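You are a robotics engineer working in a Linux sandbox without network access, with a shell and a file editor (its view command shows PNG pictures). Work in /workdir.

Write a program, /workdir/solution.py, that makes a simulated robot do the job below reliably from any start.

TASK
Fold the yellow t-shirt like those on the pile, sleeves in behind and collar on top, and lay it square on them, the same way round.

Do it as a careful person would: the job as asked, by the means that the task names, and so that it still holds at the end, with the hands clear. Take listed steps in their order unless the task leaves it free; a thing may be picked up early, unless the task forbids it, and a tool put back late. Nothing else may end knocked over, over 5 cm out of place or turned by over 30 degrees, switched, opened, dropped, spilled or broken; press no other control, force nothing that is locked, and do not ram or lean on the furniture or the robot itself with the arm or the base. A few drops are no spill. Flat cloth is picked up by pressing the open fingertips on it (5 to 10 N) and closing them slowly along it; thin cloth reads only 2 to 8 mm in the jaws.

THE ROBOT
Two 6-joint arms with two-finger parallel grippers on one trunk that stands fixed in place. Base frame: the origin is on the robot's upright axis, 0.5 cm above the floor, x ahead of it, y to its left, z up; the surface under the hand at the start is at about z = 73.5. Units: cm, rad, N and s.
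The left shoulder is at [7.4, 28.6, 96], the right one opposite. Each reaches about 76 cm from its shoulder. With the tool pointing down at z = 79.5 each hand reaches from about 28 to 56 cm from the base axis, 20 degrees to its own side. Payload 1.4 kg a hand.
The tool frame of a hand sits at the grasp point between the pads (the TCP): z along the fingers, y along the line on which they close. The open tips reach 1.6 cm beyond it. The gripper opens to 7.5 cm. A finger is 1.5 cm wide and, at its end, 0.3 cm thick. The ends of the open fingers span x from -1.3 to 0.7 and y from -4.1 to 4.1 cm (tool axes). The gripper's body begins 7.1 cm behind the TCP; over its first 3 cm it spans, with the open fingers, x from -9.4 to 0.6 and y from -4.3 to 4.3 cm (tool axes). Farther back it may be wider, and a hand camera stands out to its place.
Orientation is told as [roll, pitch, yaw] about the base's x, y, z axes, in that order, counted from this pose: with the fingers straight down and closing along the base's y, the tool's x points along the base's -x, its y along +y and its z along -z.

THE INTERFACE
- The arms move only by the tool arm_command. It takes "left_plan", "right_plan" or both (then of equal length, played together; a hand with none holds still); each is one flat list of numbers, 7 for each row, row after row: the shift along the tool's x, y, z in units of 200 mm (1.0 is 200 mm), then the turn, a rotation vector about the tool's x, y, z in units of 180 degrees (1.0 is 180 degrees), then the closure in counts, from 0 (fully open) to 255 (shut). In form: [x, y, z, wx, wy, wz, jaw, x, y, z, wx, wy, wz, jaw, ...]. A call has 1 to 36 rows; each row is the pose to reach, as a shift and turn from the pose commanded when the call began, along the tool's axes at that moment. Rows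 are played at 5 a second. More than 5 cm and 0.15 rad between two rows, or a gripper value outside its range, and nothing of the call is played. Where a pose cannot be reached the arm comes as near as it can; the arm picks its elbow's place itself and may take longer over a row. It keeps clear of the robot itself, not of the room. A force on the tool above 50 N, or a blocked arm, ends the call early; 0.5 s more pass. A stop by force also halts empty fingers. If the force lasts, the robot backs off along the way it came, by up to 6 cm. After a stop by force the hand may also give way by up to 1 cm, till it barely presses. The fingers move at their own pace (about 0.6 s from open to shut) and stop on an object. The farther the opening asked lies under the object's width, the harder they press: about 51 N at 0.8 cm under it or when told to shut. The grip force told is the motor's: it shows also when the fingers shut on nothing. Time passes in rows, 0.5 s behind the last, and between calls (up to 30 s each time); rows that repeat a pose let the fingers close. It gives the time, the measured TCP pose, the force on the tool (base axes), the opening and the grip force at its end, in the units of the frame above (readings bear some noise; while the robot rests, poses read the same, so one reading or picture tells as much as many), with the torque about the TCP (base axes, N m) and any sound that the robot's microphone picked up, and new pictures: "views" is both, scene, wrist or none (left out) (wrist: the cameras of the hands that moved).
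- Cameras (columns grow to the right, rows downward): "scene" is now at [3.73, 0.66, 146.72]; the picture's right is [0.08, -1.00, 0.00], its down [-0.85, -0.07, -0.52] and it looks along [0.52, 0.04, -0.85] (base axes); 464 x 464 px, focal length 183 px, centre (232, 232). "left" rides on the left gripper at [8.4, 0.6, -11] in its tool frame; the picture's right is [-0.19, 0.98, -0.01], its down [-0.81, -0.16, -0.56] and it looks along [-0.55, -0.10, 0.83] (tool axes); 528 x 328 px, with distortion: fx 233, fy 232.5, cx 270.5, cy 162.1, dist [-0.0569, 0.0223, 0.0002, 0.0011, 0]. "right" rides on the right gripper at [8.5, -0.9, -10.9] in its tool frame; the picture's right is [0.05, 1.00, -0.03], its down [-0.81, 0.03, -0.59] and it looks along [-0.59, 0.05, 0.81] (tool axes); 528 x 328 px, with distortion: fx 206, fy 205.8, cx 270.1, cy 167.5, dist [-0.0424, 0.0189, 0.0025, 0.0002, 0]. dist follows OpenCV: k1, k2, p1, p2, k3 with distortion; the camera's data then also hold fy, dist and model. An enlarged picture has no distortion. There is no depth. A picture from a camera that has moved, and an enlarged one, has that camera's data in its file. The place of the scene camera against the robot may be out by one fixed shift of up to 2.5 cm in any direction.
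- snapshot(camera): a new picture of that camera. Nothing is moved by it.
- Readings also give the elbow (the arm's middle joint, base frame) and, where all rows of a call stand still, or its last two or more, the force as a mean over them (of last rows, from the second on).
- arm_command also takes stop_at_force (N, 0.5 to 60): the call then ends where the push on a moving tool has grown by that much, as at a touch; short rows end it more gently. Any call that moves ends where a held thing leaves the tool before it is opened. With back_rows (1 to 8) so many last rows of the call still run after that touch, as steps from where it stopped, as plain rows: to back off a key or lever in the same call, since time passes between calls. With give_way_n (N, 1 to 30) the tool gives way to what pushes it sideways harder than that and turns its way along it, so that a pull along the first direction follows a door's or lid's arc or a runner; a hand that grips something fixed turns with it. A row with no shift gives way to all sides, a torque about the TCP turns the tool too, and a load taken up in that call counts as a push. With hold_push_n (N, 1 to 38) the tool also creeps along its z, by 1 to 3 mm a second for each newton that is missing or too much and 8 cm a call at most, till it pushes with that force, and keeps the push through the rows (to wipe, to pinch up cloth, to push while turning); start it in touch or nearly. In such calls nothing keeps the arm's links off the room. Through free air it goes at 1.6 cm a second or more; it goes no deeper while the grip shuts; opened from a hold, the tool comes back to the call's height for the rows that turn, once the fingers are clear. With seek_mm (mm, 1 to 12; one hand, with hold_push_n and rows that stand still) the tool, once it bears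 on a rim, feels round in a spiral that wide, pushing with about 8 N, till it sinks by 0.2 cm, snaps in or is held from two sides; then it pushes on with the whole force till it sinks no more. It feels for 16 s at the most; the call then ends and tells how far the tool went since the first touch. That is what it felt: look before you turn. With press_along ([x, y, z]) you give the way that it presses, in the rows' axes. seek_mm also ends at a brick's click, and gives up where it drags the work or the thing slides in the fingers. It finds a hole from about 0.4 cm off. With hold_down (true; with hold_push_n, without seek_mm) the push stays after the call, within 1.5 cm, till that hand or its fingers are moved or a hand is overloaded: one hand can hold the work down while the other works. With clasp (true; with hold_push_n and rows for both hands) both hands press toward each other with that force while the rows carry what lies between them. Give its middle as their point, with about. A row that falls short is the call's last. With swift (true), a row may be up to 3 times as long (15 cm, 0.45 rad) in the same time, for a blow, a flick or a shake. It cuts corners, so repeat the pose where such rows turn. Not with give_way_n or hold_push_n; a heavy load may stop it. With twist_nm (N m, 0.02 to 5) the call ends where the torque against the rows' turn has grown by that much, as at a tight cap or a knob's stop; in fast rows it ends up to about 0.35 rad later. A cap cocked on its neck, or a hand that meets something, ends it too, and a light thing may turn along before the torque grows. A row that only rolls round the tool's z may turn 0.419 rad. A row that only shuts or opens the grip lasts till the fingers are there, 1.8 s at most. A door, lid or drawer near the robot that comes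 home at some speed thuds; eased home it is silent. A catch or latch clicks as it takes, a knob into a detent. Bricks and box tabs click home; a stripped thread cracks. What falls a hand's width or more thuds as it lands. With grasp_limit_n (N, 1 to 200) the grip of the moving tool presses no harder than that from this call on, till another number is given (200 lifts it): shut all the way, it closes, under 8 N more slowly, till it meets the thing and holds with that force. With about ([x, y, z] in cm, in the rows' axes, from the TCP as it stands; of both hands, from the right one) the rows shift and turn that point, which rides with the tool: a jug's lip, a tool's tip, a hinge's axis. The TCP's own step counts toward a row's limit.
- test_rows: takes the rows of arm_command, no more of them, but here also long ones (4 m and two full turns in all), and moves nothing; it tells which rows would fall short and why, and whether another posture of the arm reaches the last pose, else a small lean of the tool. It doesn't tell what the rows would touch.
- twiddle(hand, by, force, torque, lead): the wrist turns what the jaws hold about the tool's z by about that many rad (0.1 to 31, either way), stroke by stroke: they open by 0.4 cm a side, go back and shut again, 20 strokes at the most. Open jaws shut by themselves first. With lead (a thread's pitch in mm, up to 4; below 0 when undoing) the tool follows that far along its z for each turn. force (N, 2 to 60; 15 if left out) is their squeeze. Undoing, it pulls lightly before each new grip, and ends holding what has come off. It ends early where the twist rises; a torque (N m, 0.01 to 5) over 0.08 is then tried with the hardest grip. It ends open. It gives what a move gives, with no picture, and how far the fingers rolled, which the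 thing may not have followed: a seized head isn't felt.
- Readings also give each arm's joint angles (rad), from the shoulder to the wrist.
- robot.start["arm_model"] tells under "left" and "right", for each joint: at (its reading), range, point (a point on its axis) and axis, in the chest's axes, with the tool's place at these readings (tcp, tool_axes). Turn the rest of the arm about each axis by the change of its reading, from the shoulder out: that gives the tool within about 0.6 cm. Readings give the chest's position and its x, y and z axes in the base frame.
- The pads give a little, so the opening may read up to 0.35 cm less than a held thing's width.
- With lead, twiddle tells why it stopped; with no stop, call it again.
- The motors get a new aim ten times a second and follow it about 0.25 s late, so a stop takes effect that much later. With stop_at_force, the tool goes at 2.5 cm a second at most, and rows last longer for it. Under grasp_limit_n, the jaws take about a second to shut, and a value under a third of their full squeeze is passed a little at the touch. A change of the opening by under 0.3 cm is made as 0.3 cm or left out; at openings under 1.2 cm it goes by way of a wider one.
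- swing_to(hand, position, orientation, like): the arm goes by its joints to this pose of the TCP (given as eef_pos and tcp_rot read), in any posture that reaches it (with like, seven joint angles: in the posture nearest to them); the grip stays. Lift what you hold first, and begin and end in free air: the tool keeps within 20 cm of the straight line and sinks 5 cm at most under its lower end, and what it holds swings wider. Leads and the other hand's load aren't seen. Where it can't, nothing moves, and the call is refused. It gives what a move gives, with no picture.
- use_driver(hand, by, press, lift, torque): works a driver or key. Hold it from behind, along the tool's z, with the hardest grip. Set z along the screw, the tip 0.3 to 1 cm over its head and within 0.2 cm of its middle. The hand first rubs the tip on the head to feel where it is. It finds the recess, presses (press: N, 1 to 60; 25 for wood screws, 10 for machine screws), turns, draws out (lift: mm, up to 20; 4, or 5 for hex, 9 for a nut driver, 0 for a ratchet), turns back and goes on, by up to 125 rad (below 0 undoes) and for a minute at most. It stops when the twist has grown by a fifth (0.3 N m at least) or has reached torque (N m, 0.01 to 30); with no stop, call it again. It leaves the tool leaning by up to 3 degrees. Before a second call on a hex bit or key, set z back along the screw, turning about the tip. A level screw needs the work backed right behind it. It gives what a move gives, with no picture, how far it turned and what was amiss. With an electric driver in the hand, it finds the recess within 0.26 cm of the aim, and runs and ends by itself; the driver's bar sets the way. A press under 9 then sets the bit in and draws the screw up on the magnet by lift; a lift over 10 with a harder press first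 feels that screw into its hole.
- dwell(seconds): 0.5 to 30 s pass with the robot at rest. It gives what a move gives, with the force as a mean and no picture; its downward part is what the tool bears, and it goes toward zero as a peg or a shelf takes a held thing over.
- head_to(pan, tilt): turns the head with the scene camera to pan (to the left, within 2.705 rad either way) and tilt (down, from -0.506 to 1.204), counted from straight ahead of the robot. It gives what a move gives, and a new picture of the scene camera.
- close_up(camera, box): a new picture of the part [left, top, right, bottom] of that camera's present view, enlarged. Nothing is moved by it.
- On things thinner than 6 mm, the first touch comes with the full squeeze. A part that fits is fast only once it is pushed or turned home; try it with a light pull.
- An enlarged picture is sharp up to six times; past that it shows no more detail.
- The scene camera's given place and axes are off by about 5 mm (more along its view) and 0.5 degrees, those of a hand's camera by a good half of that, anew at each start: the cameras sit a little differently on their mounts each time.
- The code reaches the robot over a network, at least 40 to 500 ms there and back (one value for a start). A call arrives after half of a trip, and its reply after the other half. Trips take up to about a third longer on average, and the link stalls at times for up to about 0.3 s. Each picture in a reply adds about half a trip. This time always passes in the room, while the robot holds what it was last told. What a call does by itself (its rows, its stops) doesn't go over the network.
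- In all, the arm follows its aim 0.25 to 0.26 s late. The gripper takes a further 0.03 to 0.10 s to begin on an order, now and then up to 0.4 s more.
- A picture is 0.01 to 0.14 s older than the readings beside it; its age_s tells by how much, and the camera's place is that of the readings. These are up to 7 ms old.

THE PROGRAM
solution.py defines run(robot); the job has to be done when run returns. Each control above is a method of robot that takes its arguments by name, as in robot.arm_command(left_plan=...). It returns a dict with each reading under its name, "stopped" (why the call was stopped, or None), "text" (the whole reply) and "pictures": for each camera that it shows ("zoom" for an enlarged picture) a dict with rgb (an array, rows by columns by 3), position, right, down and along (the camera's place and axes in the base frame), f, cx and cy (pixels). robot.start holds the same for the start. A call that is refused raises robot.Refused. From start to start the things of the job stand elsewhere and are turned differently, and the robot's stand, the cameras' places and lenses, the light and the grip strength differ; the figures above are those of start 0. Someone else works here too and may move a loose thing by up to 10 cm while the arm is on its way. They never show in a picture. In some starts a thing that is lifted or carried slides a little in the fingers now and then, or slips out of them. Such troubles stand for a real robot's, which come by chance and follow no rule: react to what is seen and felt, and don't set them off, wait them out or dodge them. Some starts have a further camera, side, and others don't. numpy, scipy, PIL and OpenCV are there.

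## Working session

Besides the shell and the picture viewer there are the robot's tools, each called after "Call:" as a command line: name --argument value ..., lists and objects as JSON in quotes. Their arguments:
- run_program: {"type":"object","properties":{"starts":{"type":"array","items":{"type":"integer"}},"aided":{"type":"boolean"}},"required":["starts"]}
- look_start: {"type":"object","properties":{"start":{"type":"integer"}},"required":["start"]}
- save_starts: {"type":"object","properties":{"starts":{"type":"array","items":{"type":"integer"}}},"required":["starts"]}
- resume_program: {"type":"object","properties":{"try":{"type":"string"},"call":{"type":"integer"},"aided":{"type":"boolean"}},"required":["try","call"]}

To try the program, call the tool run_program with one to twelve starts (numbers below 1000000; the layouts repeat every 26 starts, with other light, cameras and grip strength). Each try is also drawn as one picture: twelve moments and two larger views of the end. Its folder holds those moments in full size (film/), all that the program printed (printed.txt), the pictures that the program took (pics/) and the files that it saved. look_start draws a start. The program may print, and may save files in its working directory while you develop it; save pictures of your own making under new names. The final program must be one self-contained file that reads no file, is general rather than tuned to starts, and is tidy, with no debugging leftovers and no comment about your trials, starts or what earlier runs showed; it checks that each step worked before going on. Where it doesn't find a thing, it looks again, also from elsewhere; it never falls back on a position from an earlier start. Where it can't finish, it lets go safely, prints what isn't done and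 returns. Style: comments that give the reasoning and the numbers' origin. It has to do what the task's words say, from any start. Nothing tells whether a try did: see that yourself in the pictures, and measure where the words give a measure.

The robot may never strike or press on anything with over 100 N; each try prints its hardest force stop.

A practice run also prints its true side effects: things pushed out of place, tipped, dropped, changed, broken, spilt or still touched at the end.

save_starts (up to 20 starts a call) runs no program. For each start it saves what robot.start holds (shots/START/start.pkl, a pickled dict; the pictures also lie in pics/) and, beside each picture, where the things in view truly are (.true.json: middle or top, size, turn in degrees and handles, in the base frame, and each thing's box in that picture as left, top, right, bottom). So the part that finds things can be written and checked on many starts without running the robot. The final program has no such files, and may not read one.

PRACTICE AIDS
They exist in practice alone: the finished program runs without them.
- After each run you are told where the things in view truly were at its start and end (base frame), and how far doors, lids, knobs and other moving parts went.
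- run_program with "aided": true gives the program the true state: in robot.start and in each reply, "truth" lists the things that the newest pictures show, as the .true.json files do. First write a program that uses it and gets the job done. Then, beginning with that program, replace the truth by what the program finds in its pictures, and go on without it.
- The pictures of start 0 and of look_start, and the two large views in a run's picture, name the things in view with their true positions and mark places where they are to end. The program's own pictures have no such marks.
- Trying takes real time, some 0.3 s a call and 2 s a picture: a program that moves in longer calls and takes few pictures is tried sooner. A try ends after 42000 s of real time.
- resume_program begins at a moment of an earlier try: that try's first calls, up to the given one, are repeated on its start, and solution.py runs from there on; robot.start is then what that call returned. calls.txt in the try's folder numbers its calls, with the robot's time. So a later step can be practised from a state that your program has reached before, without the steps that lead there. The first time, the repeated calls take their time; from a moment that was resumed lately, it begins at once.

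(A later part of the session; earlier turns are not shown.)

Call:
run_program --starts '[26,27,28,29,34,35,41,42,48,50]'

```text
start 26: the program ran to its end; ended at 270 s after 195 calls; force stops 0; side effects: none; picture: runs/020_start26/film.png
truly, at the start (base frame, cm): yellow t-shirt middle [49.4, -4.1, 73.7], its own corners (two of the hem, then the upper outer ends) [[29.2, 11.4, 73.6], [28.6, -18.7, 73.7], [59.1, -27.3, 73.8], [60.0, 18.7, 73.8]], the middle of its top edge [67.4, -4.4, 73.6], 100% lying open; folded teal t-shirt middle [29.6, -41.2, 76.4]; folded pink t-shirt middle [29.0, -40.7, 74.4]
truly, at the end (base frame, cm): yellow t-shirt middle [29.8, -40.7, 78.4], its own corners (two of the hem, then the upper outer ends) [[40.7, -35.8, 75.9], [41.0, -44.4, 76.6], [27.4, -40.1, 77.7], [32.5, -45.8, 78.9]], the middle of its top edge [37.2, -42.2, 78.4], 28% lying open; folded teal t-shirt middle [29.5, -41.1, 76.3]; folded pink t-shirt middle [29.0, -40.7, 74.4]; table bell middle [50.6, -66.4, 78.4], turned 57.0 degrees

start 27: the program ran to its end; ended at 247 s after 163 calls; force stops 0; side effects: none; picture: runs/020_start27/film.png
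truly, at the start (base frame, cm): yellow t-shirt middle [45.6, -3.5, 73.3], its own corners (two of the hem, then the upper outer ends) [[27.1, 13.9, 73.3], [23.5, -16.0, 73.3], [52.9, -27.6, 73.4], [58.4, 18.1, 73.4]], the middle of its top edge [63.5, -5.7, 73.3], 100% lying open; folded teal t-shirt middle [36.0, -47.8, 76.0]; folded pink t-shirt middle [35.7, -47.0, 74.0]
truly, at the end (base frame, cm): yellow t-shirt middle [33.7, -48.0, 78.4], its own corners (two of the hem, then the upper outer ends) [[45.7, -48.5, 77.8], [39.2, -53.4, 78.9], [37.8, -46.6, 77.6], [33.8, -53.7, 78.7]], the middle of its top edge [40.6, -54.5, 78.5], 27% lying open; folded teal t-shirt middle [35.9, -47.8, 75.9]; folded pink t-shirt middle [35.7, -47.0, 74.0]

start 28: the program ran to its end; ended at 235 s after 163 calls; force stops 0; side effects: none; picture: runs/020_start28/film.png
truly, at the start (base frame, cm): yellow t-shirt middle [47.0, -2.8, 74.0], its own corners (two of the hem, then the upper outer ends) [[29.4, 15.5, 73.9], [24.3, -14.2, 74.0], [53.1, -27.2, 74.0], [60.8, 18.2, 74.0]], the middle of its top edge [64.8, -5.8, 73.9], 100% lying open; folded teal t-shirt middle [36.2, -37.6, 76.7]; folded pink t-shirt middle [36.0, -36.8, 74.7]
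truly, at the end (base frame, cm): yellow t-shirt middle [35.4, -37.6, 79.4], its own corners (two of the hem, then the upper outer ends) [[47.2, -36.9, 79.4], [39.1, -48.3, 77.9], [37.7, -34.8, 78.3], [34.8, -43.1, 79.9]], the middle of its top edge [42.6, -44.1, 79.4], 27% lying open; folded teal t-shirt middle [36.2, -37.6, 76.6]; folded pink t-shirt middle [36.0, -36.8, 74.7]

start 29: the program ran to its end; ended at 257 s after 163 calls; force stops 0; side effects: none; picture: runs/020_start29/film.png
truly, at the start (base frame, cm): yellow t-shirt middle [46.9, 0.1, 74.3], its own corners (two of the hem, then the upper outer ends) [[25.7, 14.1, 74.2], [27.3, -16.0, 74.3], [58.2, -22.3, 74.4], [55.8, 23.6, 74.4]], the middle of its top edge [64.9, 1.1, 74.2], 100% lying open; table bell middle [30.4, 43.4, 79.0], turned 31.0 degrees; folded teal t-shirt middle [33.7, -35.5, 77.0]; folded pink t-shirt middle [33.0, -36.0, 75.0]
truly, at the end (base frame, cm): yellow t-shirt middle [34.6, -38.0, 79.3], its own corners (two of the hem, then the upper outer ends) [[32.3, -27.7, 79.5], [36.6, -30.3, 79.3], [30.8, -34.6, 79.4], [39.4, -36.4, 79.5]], the middle of its top edge [38.1, -29.4, 79.1], 24% lying open; folded teal t-shirt middle [33.7, -35.5, 76.9]; folded pink t-shirt middle [33.0, -36.0, 75.0]; table bell middle [30.4, 43.4, 79.0], turned 31.0 degrees

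start 34: the program ran to its end; ended at 224 s after 163 calls; force stops 0; side effects: none; picture: runs/020_start34/film.png
truly, at the start (base frame, cm): yellow t-shirt middle [42.4, -10.3, 73.5], its own corners (two of the hem, then the upper outer ends) [[21.3, 3.9, 73.5], [22.7, -26.2, 73.5], [53.6, -32.8, 73.6], [51.5, 13.2, 73.6]], the middle of its top edge [60.4, -9.5, 73.5], 100% lying open; folded teal t-shirt middle [24.2, -54.4, 76.2]; folded pink t-shirt middle [24.1, -53.6, 74.3]
truly, at the end (base frame, cm): yellow t-shirt middle [22.9, -53.8, 78.3], its own corners (two of the hem, then the upper outer ends) [[30.4, -56.9, 78.2], [27.1, -60.2, 78.4], [27.0, -52.1, 78.2], [23.3, -59.1, 79.0]], the middle of its top edge [29.3, -61.6, 77.6], 26% lying open; folded teal t-shirt middle [24.2, -54.4, 76.1]; folded pink t-shirt middle [24.2, -53.6, 74.2]

start 35: the program ran to its end; ended at 252 s after 169 calls; force stops 0; side effects: none; picture: runs/020_start35/film.png
truly, at the start (base frame, cm): yellow t-shirt middle [45.2, 1.1, 73.8], its own corners (two of the hem, then the upper outer ends) [[31.0, 22.2, 73.8], [20.8, -6.1, 73.8], [46.9, -24.0, 73.9], [62.5, 19.3, 73.9]], the middle of its top edge [62.2, -5.0, 73.8], 100% lying open; folded teal t-shirt middle [27.6, -31.0, 76.5]; folded pink t-shirt middle [26.9, -30.6, 74.6]
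truly, at the end (base frame, cm): yellow t-shirt middle [30.0, -31.0, 78.5], its own corners (two of the hem, then the upper outer ends) [[39.7, -23.3, 73.7], [38.6, -34.1, 77.9], [28.0, -36.4, 78.6], [37.4, -19.7, 73.9]], the middle of its top edge [37.4, -35.7, 79.2], 29% lying open; folded teal t-shirt middle [27.4, -31.1, 76.5]; folded pink t-shirt middle [26.8, -30.6, 74.5]; table bell middle [27.0, -59.7, 78.5], turned -37.0 degrees
EXC Failed('the shirt lies on the pile, but is out by 1.4 cm in size and 3.4 cm at an edge')

start 41: the program ran to its end; ended at 221 s after 163 calls; force stops 0; side effects: none; picture: runs/020_start41/film.png
truly, at the start (base frame, cm): yellow t-shirt middle [48.7, -4.6, 74.1], its own corners (two of the hem, then the upper outer ends) [[25.8, 6.3, 74.1], [31.5, -23.3, 74.1], [63.1, -25.2, 74.2], [54.2, 20.0, 74.2]], the middle of its top edge [66.4, -1.1, 74.0], 100% lying open; folded teal t-shirt middle [37.0, -36.8, 76.8]; folded pink t-shirt middle [36.4, -36.2, 74.8]
truly, at the end (base frame, cm): yellow t-shirt middle [35.7, -37.0, 79.1], its own corners (two of the hem, then the upper outer ends) [[47.4, -30.3, 79.0], [45.4, -46.7, 79.8], [36.0, -32.5, 78.5], [37.7, -40.6, 79.4]], the middle of its top edge [44.5, -38.4, 79.6], 29% lying open; folded teal t-shirt middle [37.0, -36.8, 76.7]; folded pink t-shirt middle [36.4, -36.2, 74.8]; table bell middle [67.9, -45.3, 78.8], turned 81.0 degrees

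start 42: the program ran to its end; ended at 275 s after 163 calls; force stops 0; side effects: none; picture: runs/020_start42/film.png
truly, at the start (base frame, cm): yellow t-shirt middle [42.0, -5.3, 74.0], its own corners (two of the hem, then the upper outer ends) [[17.4, 1.1, 73.9], [28.5, -26.9, 74.0], [59.8, -23.0, 74.1], [42.9, 19.8, 74.1]], the middle of its top edge [58.7, 1.3, 73.9], 100% lying open; folded teal t-shirt middle [37.0, -39.3, 76.7]; folded pink t-shirt middle [36.5, -38.7, 74.7]
truly, at the end (base frame, cm): yellow t-shirt middle [34.4, -39.7, 78.9], its own corners (two of the hem, then the upper outer ends) [[42.6, -38.1, 78.8], [42.0, -41.5, 79.4], [36.4, -38.2, 78.1], [37.3, -44.5, 79.3]], the middle of its top edge [43.8, -42.1, 78.8], 25% lying open; folded teal t-shirt middle [37.0, -39.3, 76.6]; folded pink t-shirt middle [36.5, -38.7, 74.7]; starch packet middle [72.1, 43.1, 82.8], turned -129.0 degrees

start 48: the program ran to its end; ended at 225 s after 163 calls; force stops 0; side effects: none; picture: runs/020_start48/film.png
truly, at the start (base frame, cm): yellow t-shirt middle [46.9, 1.9, 74.2], its own corners (two of the hem, then the upper outer ends) [[26.0, 16.3, 74.1], [26.9, -13.8, 74.2], [57.8, -20.8, 74.3], [56.3, 25.2, 74.3]], the middle of its top edge [64.9, 2.5, 74.1], 100% lying open; folded teal t-shirt middle [36.8, -42.0, 76.9]; folded pink t-shirt middle [36.0, -42.1, 74.9]
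truly, at the end (base frame, cm): yellow t-shirt middle [35.9, -43.5, 79.2], its own corners (two of the hem, then the upper outer ends) [[39.3, -34.2, 79.0], [44.7, -38.9, 79.5], [32.2, -42.2, 78.4], [40.7, -43.6, 80.2]], the middle of its top edge [44.1, -38.4, 79.8], 26% lying open; folded teal t-shirt middle [36.8, -42.0, 76.8]; folded pink t-shirt middle [36.0, -42.1, 74.9]; descaler canister middle [64.1, 46.5, 80.0], turned 30.0 degrees

start 50: the program ran to its end; ended at 241 s after 163 calls; force stops 0; side effects: none; picture: runs/020_start50/film.png
truly, at the start (base frame, cm): yellow t-shirt middle [46.7, 9.2, 74.1], its own corners (two of the hem, then the upper outer ends) [[24.6, 21.8, 74.0], [28.1, -8.1, 74.1], [59.4, -12.5, 74.1], [54.0, 33.2, 74.1]], the middle of its top edge [64.6, 11.3, 74.0], 100% lying open; folded teal t-shirt middle [48.5, -28.3, 76.7]; folded pink t-shirt middle [47.8, -28.8, 74.8]; starch packet middle [57.0, 58.4, 82.8], turned 146.0 degrees
truly, at the end (base frame, cm): yellow t-shirt middle [49.0, -29.6, 79.1], its own corners (two of the hem, then the upper outer ends) [[46.7, -19.1, 78.7], [54.3, -20.1, 79.0], [43.7, -29.2, 78.6], [54.2, -28.9, 79.3]], the middle of its top edge [51.0, -20.7, 79.8], 24% lying open; folded teal t-shirt middle [48.5, -28.3, 76.7]; folded pink t-shirt middle [47.8, -28.8, 74.8]; starch packet middle [57.0, 58.4, 82.8], turned 146.0 degrees
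```

```bash
cd /workdir/dev; ls; wc -l s1.py s2.py s3.py dbg.py
```

```text
cal.pkl
calib.py
calib2.py
calib3.py
calib4.py
crop.py
dbg.py
ed.py
lib0.py
mk.sh
mont.py
old
replay.py
s1.py
s2.py
s3.py
sum.sh
t.py
tools.py
v.png
v.py
v2.png
vis0.py
x1.py
  237 s1.py
  250 s2.py
  332 s3.py
   50 dbg.py
  869 total
```

```bash
cd /workdir/dev; cat s3.py
```

```text
# ---------------------------------------------------------------- handling cloth

class Handler(Hands):
    """Looks at cloth, slides it, pinches it and folds it.  A spot is a point with the tool's axes for it."""

    table = 73.5  # as stated; calibration finds the true height

    def above(self, x, y, height):
        return np.array([x, y, self.table + height])

    def aside(self, hand):
        self.go({hand: (self.above(32, 34 * SIDE[hand], 24), tool(-.6 * SIDE[hand], .2), OPEN)})

    def survey(self, middle, height):
        """The plan of the shirt near a point, from the sides and from the front."""
        for _ in range(3):
            x, y = np.clip(middle[:2], (36, -10), (54, 10))  # where both arms have room
            views = []
            for back, out, yaw, tilt in ((0, 20, -1.57, 0), (min(12, x - 28), 13, -.3, .1)):
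                self.go({hand: (self.above(x - back, y + out * side, 22.5), tool(yaw * side, tilt), OPEN)
                         for hand, side in SIDE.items()})
                views += [self.look(hand) for hand in HANDS]
            plan = Plan(views, self.above(*middle[:2], height), 36)
            if plan.area > 150 and np.linalg.norm(plan.inside.mean(0) - plan.middle) < 9:
                return plan
            middle = plan.inside.mean(0) if plan.area > 50 else np.array([44, 0]) - .5 * (middle[:2] - np.array([44, 0]))
        raise Failed('the shirt is not to be seen')

    def circle(self, middle, height, garment):
        """The plan of a folded garment, from three sides with the right hand."""
        middle, arm, views = self.above(*middle[:2], height), self.arm['right'], []
        for yaw in arm.bearing(middle) + np.array([1.6, 0, -1.6]) * np.copysign(1, arm.twist(*arm.wish[:2])):
            self.go({'right': (Frame(middle, yaw).at(-4, 0, 19), tool(yaw, -.05), OPEN)})
            views.append(self.look('right'))
        return Plan(views, middle, 22, garment)

    def check_unmoved(self, plan, hands, radius=10):
        for hand in hands:
            view = self.look(hand); log('  change', plan.change(view, self.where(hand)[0], radius))  #dbg
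            if plan.change(self.look(hand), self.where(hand)[0], radius) > 15:
                raise Again(f'the {plan.garment} has moved')

    def set_down(self, plan, spots, opening):
        """Press the open fingertips on each hand's spot; returns the spots at the height felt."""
        self.go({hand: (point + UP * 7, turn, opening) for hand, (point, turn) in spots.items()})
        self.move({hand: [(point + UP * 3, turn, opening)] for hand, (point, turn) in spots.items()}, 1.8)
        self.check_unmoved(plan, spots)
        # Friction leaves the joints some millimetres short of their aim, as the readings show.
        spots = {hand: (point + (point - self.where(hand)[0]) * [.6, .6, 0], turn) for hand, (point, turn) in spots.items()}
        self.move({hand: [(*spot, opening), (*spot, opening, 6)] for hand, spot in spots.items()}, 1)
        return {hand: (np.r_[point[:2], self.where(hand)[0][2]], turn) for hand, (point, turn) in spots.items()}

    def pinch(self, plan, spots, outward, opening, least=HELD):
        """Gather cloth until the jaws read at least `least`.

        One finger holds the cloth down on the spot while the other comes in from `outward`, so the garment is not
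        dragged; with no such direction both close on the spot.
        """
        for attempt in range(3):
            down = self.set_down(plan, {hand: (point + outward * opening / 2, turn) for hand, (point, turn) in spots.items()}, opening)
            gaps = (*np.arange(opening, 1.2, -.6), 0)
            self.move({hand: [(point + outward * (gap - opening) / 2, turn, gap, 8 + attempt) for gap in gaps]
                       for hand, (point, turn) in down.items()})
            spots = {hand: (point - outward * .4, turn) for hand, (point, turn) in spots.items()
                     if self.gap(hand) < (least if attempt < 2 else HELD)}
            if not spots:
                return
            log('RETRY', {h: int(100 * self.gap(h)) for h in spots})  #dbg
            self.move({hand: [(down[hand][0] + UP * z, down[hand][1], opening) for z in (.3, 4)] for hand in spots}, 1)
            opening = min(opening + .9, OPEN)
        raise Again('the fingers do not catch the cloth')

    def haul(self, ways, pace=2.):
        """Move with cloth in the jaws."""
        self.move(ways, pace)
        if min(map(self.gap, ways)) < HELD:
            raise Again('the cloth slipped out of the fingers')

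    def let_go(self):
        """Bring down what the hands hold, open them and lift them clear."""
        holding = {hand: arm.wish[:2] for hand, arm in self.arm.items() if HELD < self.gap(hand) < 1.5}
        self.move({hand: [(np.minimum(tip, self.above(*tip[:2], 7)), turn, 0)] for hand, (tip, turn) in holding.items()}, 2)
        low = {hand: arm.wish[:2] for hand, arm in self.arm.items() if arm.wish[0][2] < self.table + 12}
        self.move({hand: [(tip + UP * z, turn, max(self.gap(hand), 4)) for z in (1, 10)] for hand, (tip, turn) in low.items()}, 2)

    def slide(self, plan, start, goal, holds, force):
        """Slide what lies in one frame to another under the open fingertips.

        holds: hand -> (its place in the frame, the tool's yaw half way, its tilt at first and at last).
        """
        swing = wrap(goal.yaw - start.yaw)
        parts = np.linspace(0, 1, 17)
        ways = {hand: [(start.toward(goal, part).at(*place), tool(yaw + swing * (part - .5), np.interp(part, (0, 1), tilts)))
                       for part in parts] for hand, (place, yaw, *tilts) in holds.items()}
        down = self.set_down(plan, {hand: way[0] for hand, way in ways.items()}, OPEN)
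        self.move({hand: [(np.r_[point[:2], down[hand][0][2]], turn, OPEN, force) for point, turn in way]
                   for hand, way in ways.items()}, 2.5)
        self.move({hand: [(way[-1][0] + [0, out * SIDE[hand], z], way[-1][1], OPEN) for out, z in ((0, 3), (3, 9))]
                   for hand, way in ways.items()})

    def fold_over(self, spots, ends, heights):
        """Carry the pinched edge over in an arc, let it go, and stroke what the jaws had gathered flat."""
        arcs, strokes = {}, {}
        for hand, (point, turn) in spots.items():
            span = ends[hand] - point
            ahead = span * [1, 1, 0] / np.linalg.norm(span[:2])
            arcs[hand] = [(point + span * (1 - np.cos(a)) / 2 + UP * heights[hand] * np.sin(a),
                           rot(np.cross(ahead, UP) * .1 * a) @ turn, 0) for a in np.linspace(0, np.pi, 11)[1:]]
            strokes[hand] = [(ends[hand] + ahead * far + UP * z, arcs[hand][-1][1], 2.5) for far, z in ((1, .3), (4.5, .6), (4.5, 8))]
        self.haul(arcs)
        for hand in spots: keep(self, 'over_' + hand, self.look(hand).rgb)  #dbg
        self.move(strokes, 2)


# ---------------------------------------------------------------- the job

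class Job(Handler):
    """The steps of the job.  Each begins with the latest plan of the shirt and ends with a new one."""

    def work(self):
        for step in (self.calibrate, self.find_pile, self.turn_sideways, self.turn_over, self.fold_second_side,
                     self.turn_lengthwise, self.fold_in_half, self.lay_on_pile, self.check_result):
            for attempt in range(4):
                try:
                    step()
                    break
                except Again as trouble:
                    log('AGAIN', step.__name__, trouble)  #dbg
                    if attempt == 3:
                        raise Failed(f'{step.__name__.replace("_", " ")}: {trouble}')
                    self.let_go()
                    if step != self.calibrate:
                        self.plan = self.survey(self.plan.inside.mean(0), self.plan.middle[2] - self.table)

    def calibrate(self):
        """Find the flat shirt, the table's height and the arms' errors."""
        # x, y to the hand's own side, height, yaw, tilt, roll: all round the shirt, so that every joint turns.
        tour = [(33, 20, 20, -.8, .2, 0), (42, 17, 20, -1.57, 0, 0), (54, 12, 17, -2, .1, 0),
                (48, -5, 14, -1.4, 0, 0), (44, -14, 15, .8, 0, 0), (32, -8, 13, .5, .2, 0),
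                (31, 2, 22, 0, .3, 0), (44, 4, 18, 0, 0, 0), (34, 14, 14, 0, .1, -.4)]
        views = []
        for hand, other in (HANDS, HANDS[::-1]):
            self.aside(other)
            side = SIDE[hand]
            for x, y, height, yaw, tilt, roll in tour:
                self.move({hand: [(self.above(x, y * side, height), tool(yaw * side, tilt, roll * side), OPEN)]})
                views.append(self.look(hand))
        views = [view for view in views if len(view.outline()) > 30]
        if len(views) < 12:
            raise Again('the shirt is not to be seen')
        errors, shirt, self.cut, misses = adjust(views, self.table)
        log('SHIRT', shirt.origin, np.degrees(shirt.yaw), self.cut.length, self.cut.side, misses, [np.degrees(e[:6]) for e in errors])  #dbg
        if np.percentile(misses, 80) > 1.5:  # pixels; a shirt that lay still fits within half of one
            raise Again('the pictures of the shirt do not agree')
        self.table = shirt.origin[2] - .3
        for hand, error in zip(HANDS, errors):
            self.arm[hand].correct(error)
        self.plan = Plan(views, shirt.at(self.cut.length / 2), 36)

    def find_pile(self, near=None):
        """Find the pile's place, size and way round, to the right of the shirt."""
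        self.aside('left')
        for shift in (0, 0, 7, -4):
            if near is None:
                views = []
                for x, y, yaw in ((36 + shift, -28, -1.3), (30 + shift, -42, -.5)):
                    self.go({'right': (self.above(x, y, 26), tool(yaw, .2), OPEN)})
                    views.append(self.look('right'))
                plan = Plan(views, self.above(40, -40, PILE_RIM), 35, 'pile', .4)
                if plan.area < 60:
                    continue
                near = plan.inside.mean(0)
            plan, near = self.circle(near, PILE_RIM, 'pile'), None
            if plan.area < 150:
                continue
            block = min((Block(plan, yaw) for yaw in (0, .8)), key=lambda block: np.ptp(block.points[:, :2], axis=0).prod())
            scores, near = collar_scores(plan, block), block.frame.origin
            draw(self, 'pile', plan); log('PILE', near, np.degrees(block.frame.yaw), block.length, block.width, scores * 1000)  #dbg
            if np.linalg.norm(near - plan.middle) < 4 and scores.max() > 1.5 * np.sort(scores)[-2]:
                self.pile_plan, self.pile = plan, Block(plan, wrap(block.frame.yaw + scores.argmax() * np.pi / 2))
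                self.fold = self.pile.width / 2 + .4  # the side folds' distance from the middle; a plan trims round rims
                return
        raise Failed('the pile and its collar are not to be made out')

    def turn_sideways(self):
        """Slide the shirt round, collar to the left: only then can both hands take the same side of it."""
        goal = Frame(self.above(46, 2, .3), np.radians(80))
        for _ in range(3):
            self.shirt = self.cut.place(self.plan.edge(), np.arange(0, 2 * np.pi, np.pi / 4))
            middle = Frame(self.shirt.at(self.cut.length / 2), self.shirt.yaw)
            if middle.near(goal, 5, .35):
                return
            self.slide(self.plan, middle, goal, {'left': ((10, 10), -.3, .3, .1), 'right': ((-12, -6), .4, 0, .2)}, 5)
            self.plan = self.survey(goal.origin, .4)
        raise Failed('the shirt does not slide round')

    def turn_over(self):
        """Lift the shirt by the near side's fold line, so that this side drops behind, and lay it face down."""
        self.turn_sideways()
        shirt, line = self.shirt, self.fold + 2.3  # the ridge in the jaws later falls inward by its height
        stations = {'left': self.cut.length - 4.8, 'right': 2.5}
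        spots = {hand: (shirt.at(u, line), inward(hand, shirt.yaw - np.pi / 2, .2)) for hand, u in stations.items()}
        draw(self, 'turned', self.plan, [s[0] for s in spots.values()]); mark(self, 'turned')  #dbg
        self.pinch(self.plan, spots, 0 * UP, 5, least=.28)  # front and back together; the front alone reads 0.2
        lay = Frame(self.above(60, -17, 0), np.pi / 2)

        def way(*points, gap=0):
            return {hand: [(lay.at(u, back, z), rot(lay.u * -lean) @ inward(hand, 0, .2), gap) for back, z, lean in points]
                    for hand, u in stations.items()}

        # It touches down close to the robot and is drawn out a little farther than it hangs, which lays it taut.
        hang = line + self.cut.half[:, 1].max() - 3.3
        self.haul({hand: [(point + UP * 3, turn, 0)] for hand, (point, turn) in spots.items()})
        self.haul(way((22, 15, .2), (24, 26, .45), (28, hang + 4, .6), (37, hang + 4, .6)), 3)
        self.robot.dwell(seconds=1)  # for the swing to die down
        self.haul(way((34, hang, .6), (29, .89 * hang, .55), (21, .72 * hang, .5), (13, 15, .4), (6, 7, .35),
                      (2.5, 3, .35), (0, 1.3, .35)), 2.2)
        self.move(way((0, 1.7, .4), (-1, 4, .4), (-1, 10, .4), gap=3.3), 2.2)
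        self.plan = self.survey(lay.at(self.cut.length / 2, 16), .4)
        self.shirt = Frame(lay.at(0, line, .3), lay.yaw)

    def fold_second_side(self):
        """Fold the near side over onto the back, by its cuff and its hem corner."""
        edge = self.plan.edge()
        across = self.shirt.local(edge)[:, 1]
        shirt = self.cut.place(edge[across > np.percentile(across, 10) + 3], [self.shirt.yaw], self.shirt)  # without the fold
        local = shirt.local(self.plan.inside)
        out = local @ [.3, 1, 0]
        cuff = local[out > out.max() - 1.5].mean(0)
        grips = {'left': (cuff[0] - .5, cuff[1] - 2.5), 'right': (2.5, reach(local, 1, 1, 2.5) - 2.8)}
        spots = {hand: (shirt.at(*grip), inward(hand, shirt.yaw - np.pi / 2, .2)) for hand, grip in grips.items()}
        draw(self, 'laid', self.plan, [s[0] for s in spots.values()] + [shirt.at(*c) for c in self.cut.corners]); mark(self, 'laid')  #dbg
        self.pinch(self.plan, spots, shirt.v, 4.2)
        # The grips' mirror images, short by what the round fold takes up and the stroke adds.
        ends = {hand: shirt.at(u, 2 * self.fold - v + {'left': 2.8, 'right': 1.8}[hand], shirt.local(self.where(hand)[0])[2] + 1.6)
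                for hand, (u, v) in grips.items()}
        self.fold_over(spots, ends, {hand: .55 * max(v - self.fold, 3) for hand, (u, v) in grips.items()})
        self.plan = self.survey(shirt.at(self.cut.length / 2), .5)
        draw(self, 'strip', self.plan); mark(self, 'strip')  #dbg
        local = shirt.local(self.plan.inside); log('EDGES', np.array([reach(local, 1, s, u) for s in (-1, 1) for u in (3, 18, 34)]))  #dbg
        strip = Block(self.plan, shirt.yaw)
        if np.ptp(strip.points[:, 1]) > 2 * self.fold + 4.5:
            raise Again('the side does not stay folded')
        self.shirt = strip.frame

    def turn_lengthwise(self):
        """Slide the strip round, collar toward the robot, so that the hands can take a shoulder each."""
        goal = Frame(self.above(45.3, -2, .5), np.pi + .05)
        for _ in range(3):
            self.shirt = Block(self.plan, self.plan.long_way(self.shirt.yaw)).frame
            if self.shirt.near(goal, 2.5, .2):
                return
            # The cloth trails the fingers a little.  The hands end in line, so each keeps to its side and leans out.
            self.slide(self.plan, self.shirt, Frame(goal.at(.8), goal.yaw + .05),
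                       {'left': ((9, -4.5, .5), .05, .3, -.4), 'right': ((-10, 4.5, .3), .3, .2, .45)}, 4)
            self.shirt = goal
            self.plan = self.survey(goal.origin, .5)
        raise Failed('the folded strip does not slide round')

    def fold_in_half(self):
        """Fold the collar end over onto the hem, which brings the collar on top and shuts the sleeves in."""
        self.turn_lengthwise()
        strip = Block(self.plan, self.shirt.yaw)
        frame, spots, ends = strip.frame, {}, {}
        for hand, side in SIDE.items():
            v = reach(strip.points, 1, -side, strip.length / 2 - 4) + side * 1.6
            spots[hand] = frame.at(reach(strip.points, 0, 1, v) - 2.8, v, .2), inward(hand, frame.yaw - np.pi, .45)
            # Short of the hem by what the jaws hold and the collar adds; spread, to keep the shoulders taut.
            ends[hand] = frame.at(reach(strip.points, 0, -1, v / 2) + 4.4, v - side * 1.2 - .6, 3)
        draw(self, 'strip2', self.plan, [s[0] for s in spots.values()]); mark(self, 'strip2')  #dbg
        self.pinch(self.plan, spots, frame.u, 4.5)
        self.fold_over(spots, ends, dict.fromkeys(HANDS, 11))
        self.plan = self.survey(frame.at(-8), 1)
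        peek(self, 'bundlez', frame.at(-10), 16); draw(self, 'bundle', self.plan); mark(self, 'bundle')  #dbg
        log('OVER', -frame.local(self.plan.inside)[:, 0].min() - strip.length / 2)  #dbg
        if Block(self.plan, frame.yaw - np.pi).length > .8 * strip.length:
            raise Again('the collar end did not come over')

    def lay_on_pile(self):
        """Take the bundle by the middle of its fold and lay it down from the collar end on.

        Only the right hand reaches the pile, and a bundle that is dragged onto it would ruck the top shirt.
        """
        self.find_pile(self.pile.frame.origin)
        bundle = Block(self.plan, self.shirt.yaw - np.pi)
        log('BUNDLE', bundle.length, bundle.width, np.degrees(bundle.frame.yaw))  #dbg
        here, there = bundle.frame, Frame(self.pile.frame.at(-1.5), self.pile.frame.yaw)
        grip = reach(bundle.points, 0, -1, 0) + [3.8, 4.6][VAR % 2]  # deep enough to catch the sleeves, which else swing out
        hang = bundle.points[:, 0].max() - grip
        # Of the two ways to hold the tool, the one that keeps the wrist in its range at both ends.
        yaw = here.yaw + (np.pi / 2 if there.yaw < -.2 else -np.pi / 2)
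        self.pinch(self.plan, {'right': (here.at(grip), tool(yaw))}, -here.u, 6.8, least=.5)
        log('GRIP', here.local(self.where('right')[0]) - [grip, 0, 0], int(100 * self.gap('right')))  #dbg
        held = here.axes.T @ self.where('right')[1]

        def pose(frame, back, z, gap=0):
            tip = frame.at(grip + back, 0, z)
            lean = np.clip((24 - tip[0]) / 14, 0, .45)  # the wrist stays off the robot's front, which reaches to x = 16
            return tip, rot([0, lean, 0]) @ frame.axes @ held, gap

        def lay(frame):
            # The collar lands just beyond its place and the hand goes round it in a quarter circle.
            arc = [(hang + 3, hang + 1)] + [(hang * (1 - np.sin(a)), 2 + (hang - 3) * np.cos(a)) for a in np.linspace(0, np.pi / 2, 7)]
            self.haul({'right': [pose(frame, *point) for point in arc]}, 1.5)
            keep(self, 'down', self.look('right').rgb)  #dbg
            self.move({'right': [pose(frame, *point) for point in ((-1.2, 2, 3), (-2.6, 2.3, 5), (-3, 4, 5), (-3, 10, 5))]}, 2)

        self.haul({'right': [pose(here, *point) for point in ((0, 3), (3, .6 * hang), (3, hang + 5))]})
        self.haul({'right': [pose(here.toward(there, part), 3 + hang * part, hang + 5 - 2 * part) for part in np.linspace(.2, 1, 5)]}, 2.5)
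        self.robot.dwell(seconds=.5)
        try:
            self.check_unmoved(self.pile_plan, ['right'], 30)
        except Again:
            self.haul({'right': [pose(there.toward(here, part), 3 + hang, hang + 5) for part in np.linspace(.2, 1, 5)]}, 2.5)
            lay(here)
            raise
        lay(there)

    def check_result(self):
        """Measure the shirt on the pile against the task's limits."""
        plan = self.circle(self.pile.frame.origin, PILE_RIM + 1.5, 'shirt')
        if plan.area < 150:
            raise Failed('the shirt is not on the pile')
        bundle = Block(plan, self.pile.frame.yaw)
        g = self.pile.frame; draw(self, 'placed', plan, [g.at(a * self.pile.length / 2, b * self.pile.width / 2) for a in (-1, 0, 1) for b in (-1, 0, 1)]); mark(self, 'placed')  #dbg
        log('PLACED', bundle.length, bundle.width, g.local(bundle.frame.origin)[:2], np.degrees(bundle.frame.yaw - g.yaw))  #dbg
        excess = np.abs([bundle.length - self.pile.length, bundle.width - self.pile.width])
        edges = np.abs(self.pile.frame.local(bundle.frame.origin)[:2]) + excess / 2
        if max(*excess, *edges) > 2.5:
            raise Failed(f'the shirt lies on the pile, but is out by {excess.max():.1f} cm in size and {edges.max():.1f} cm at an edge')
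```

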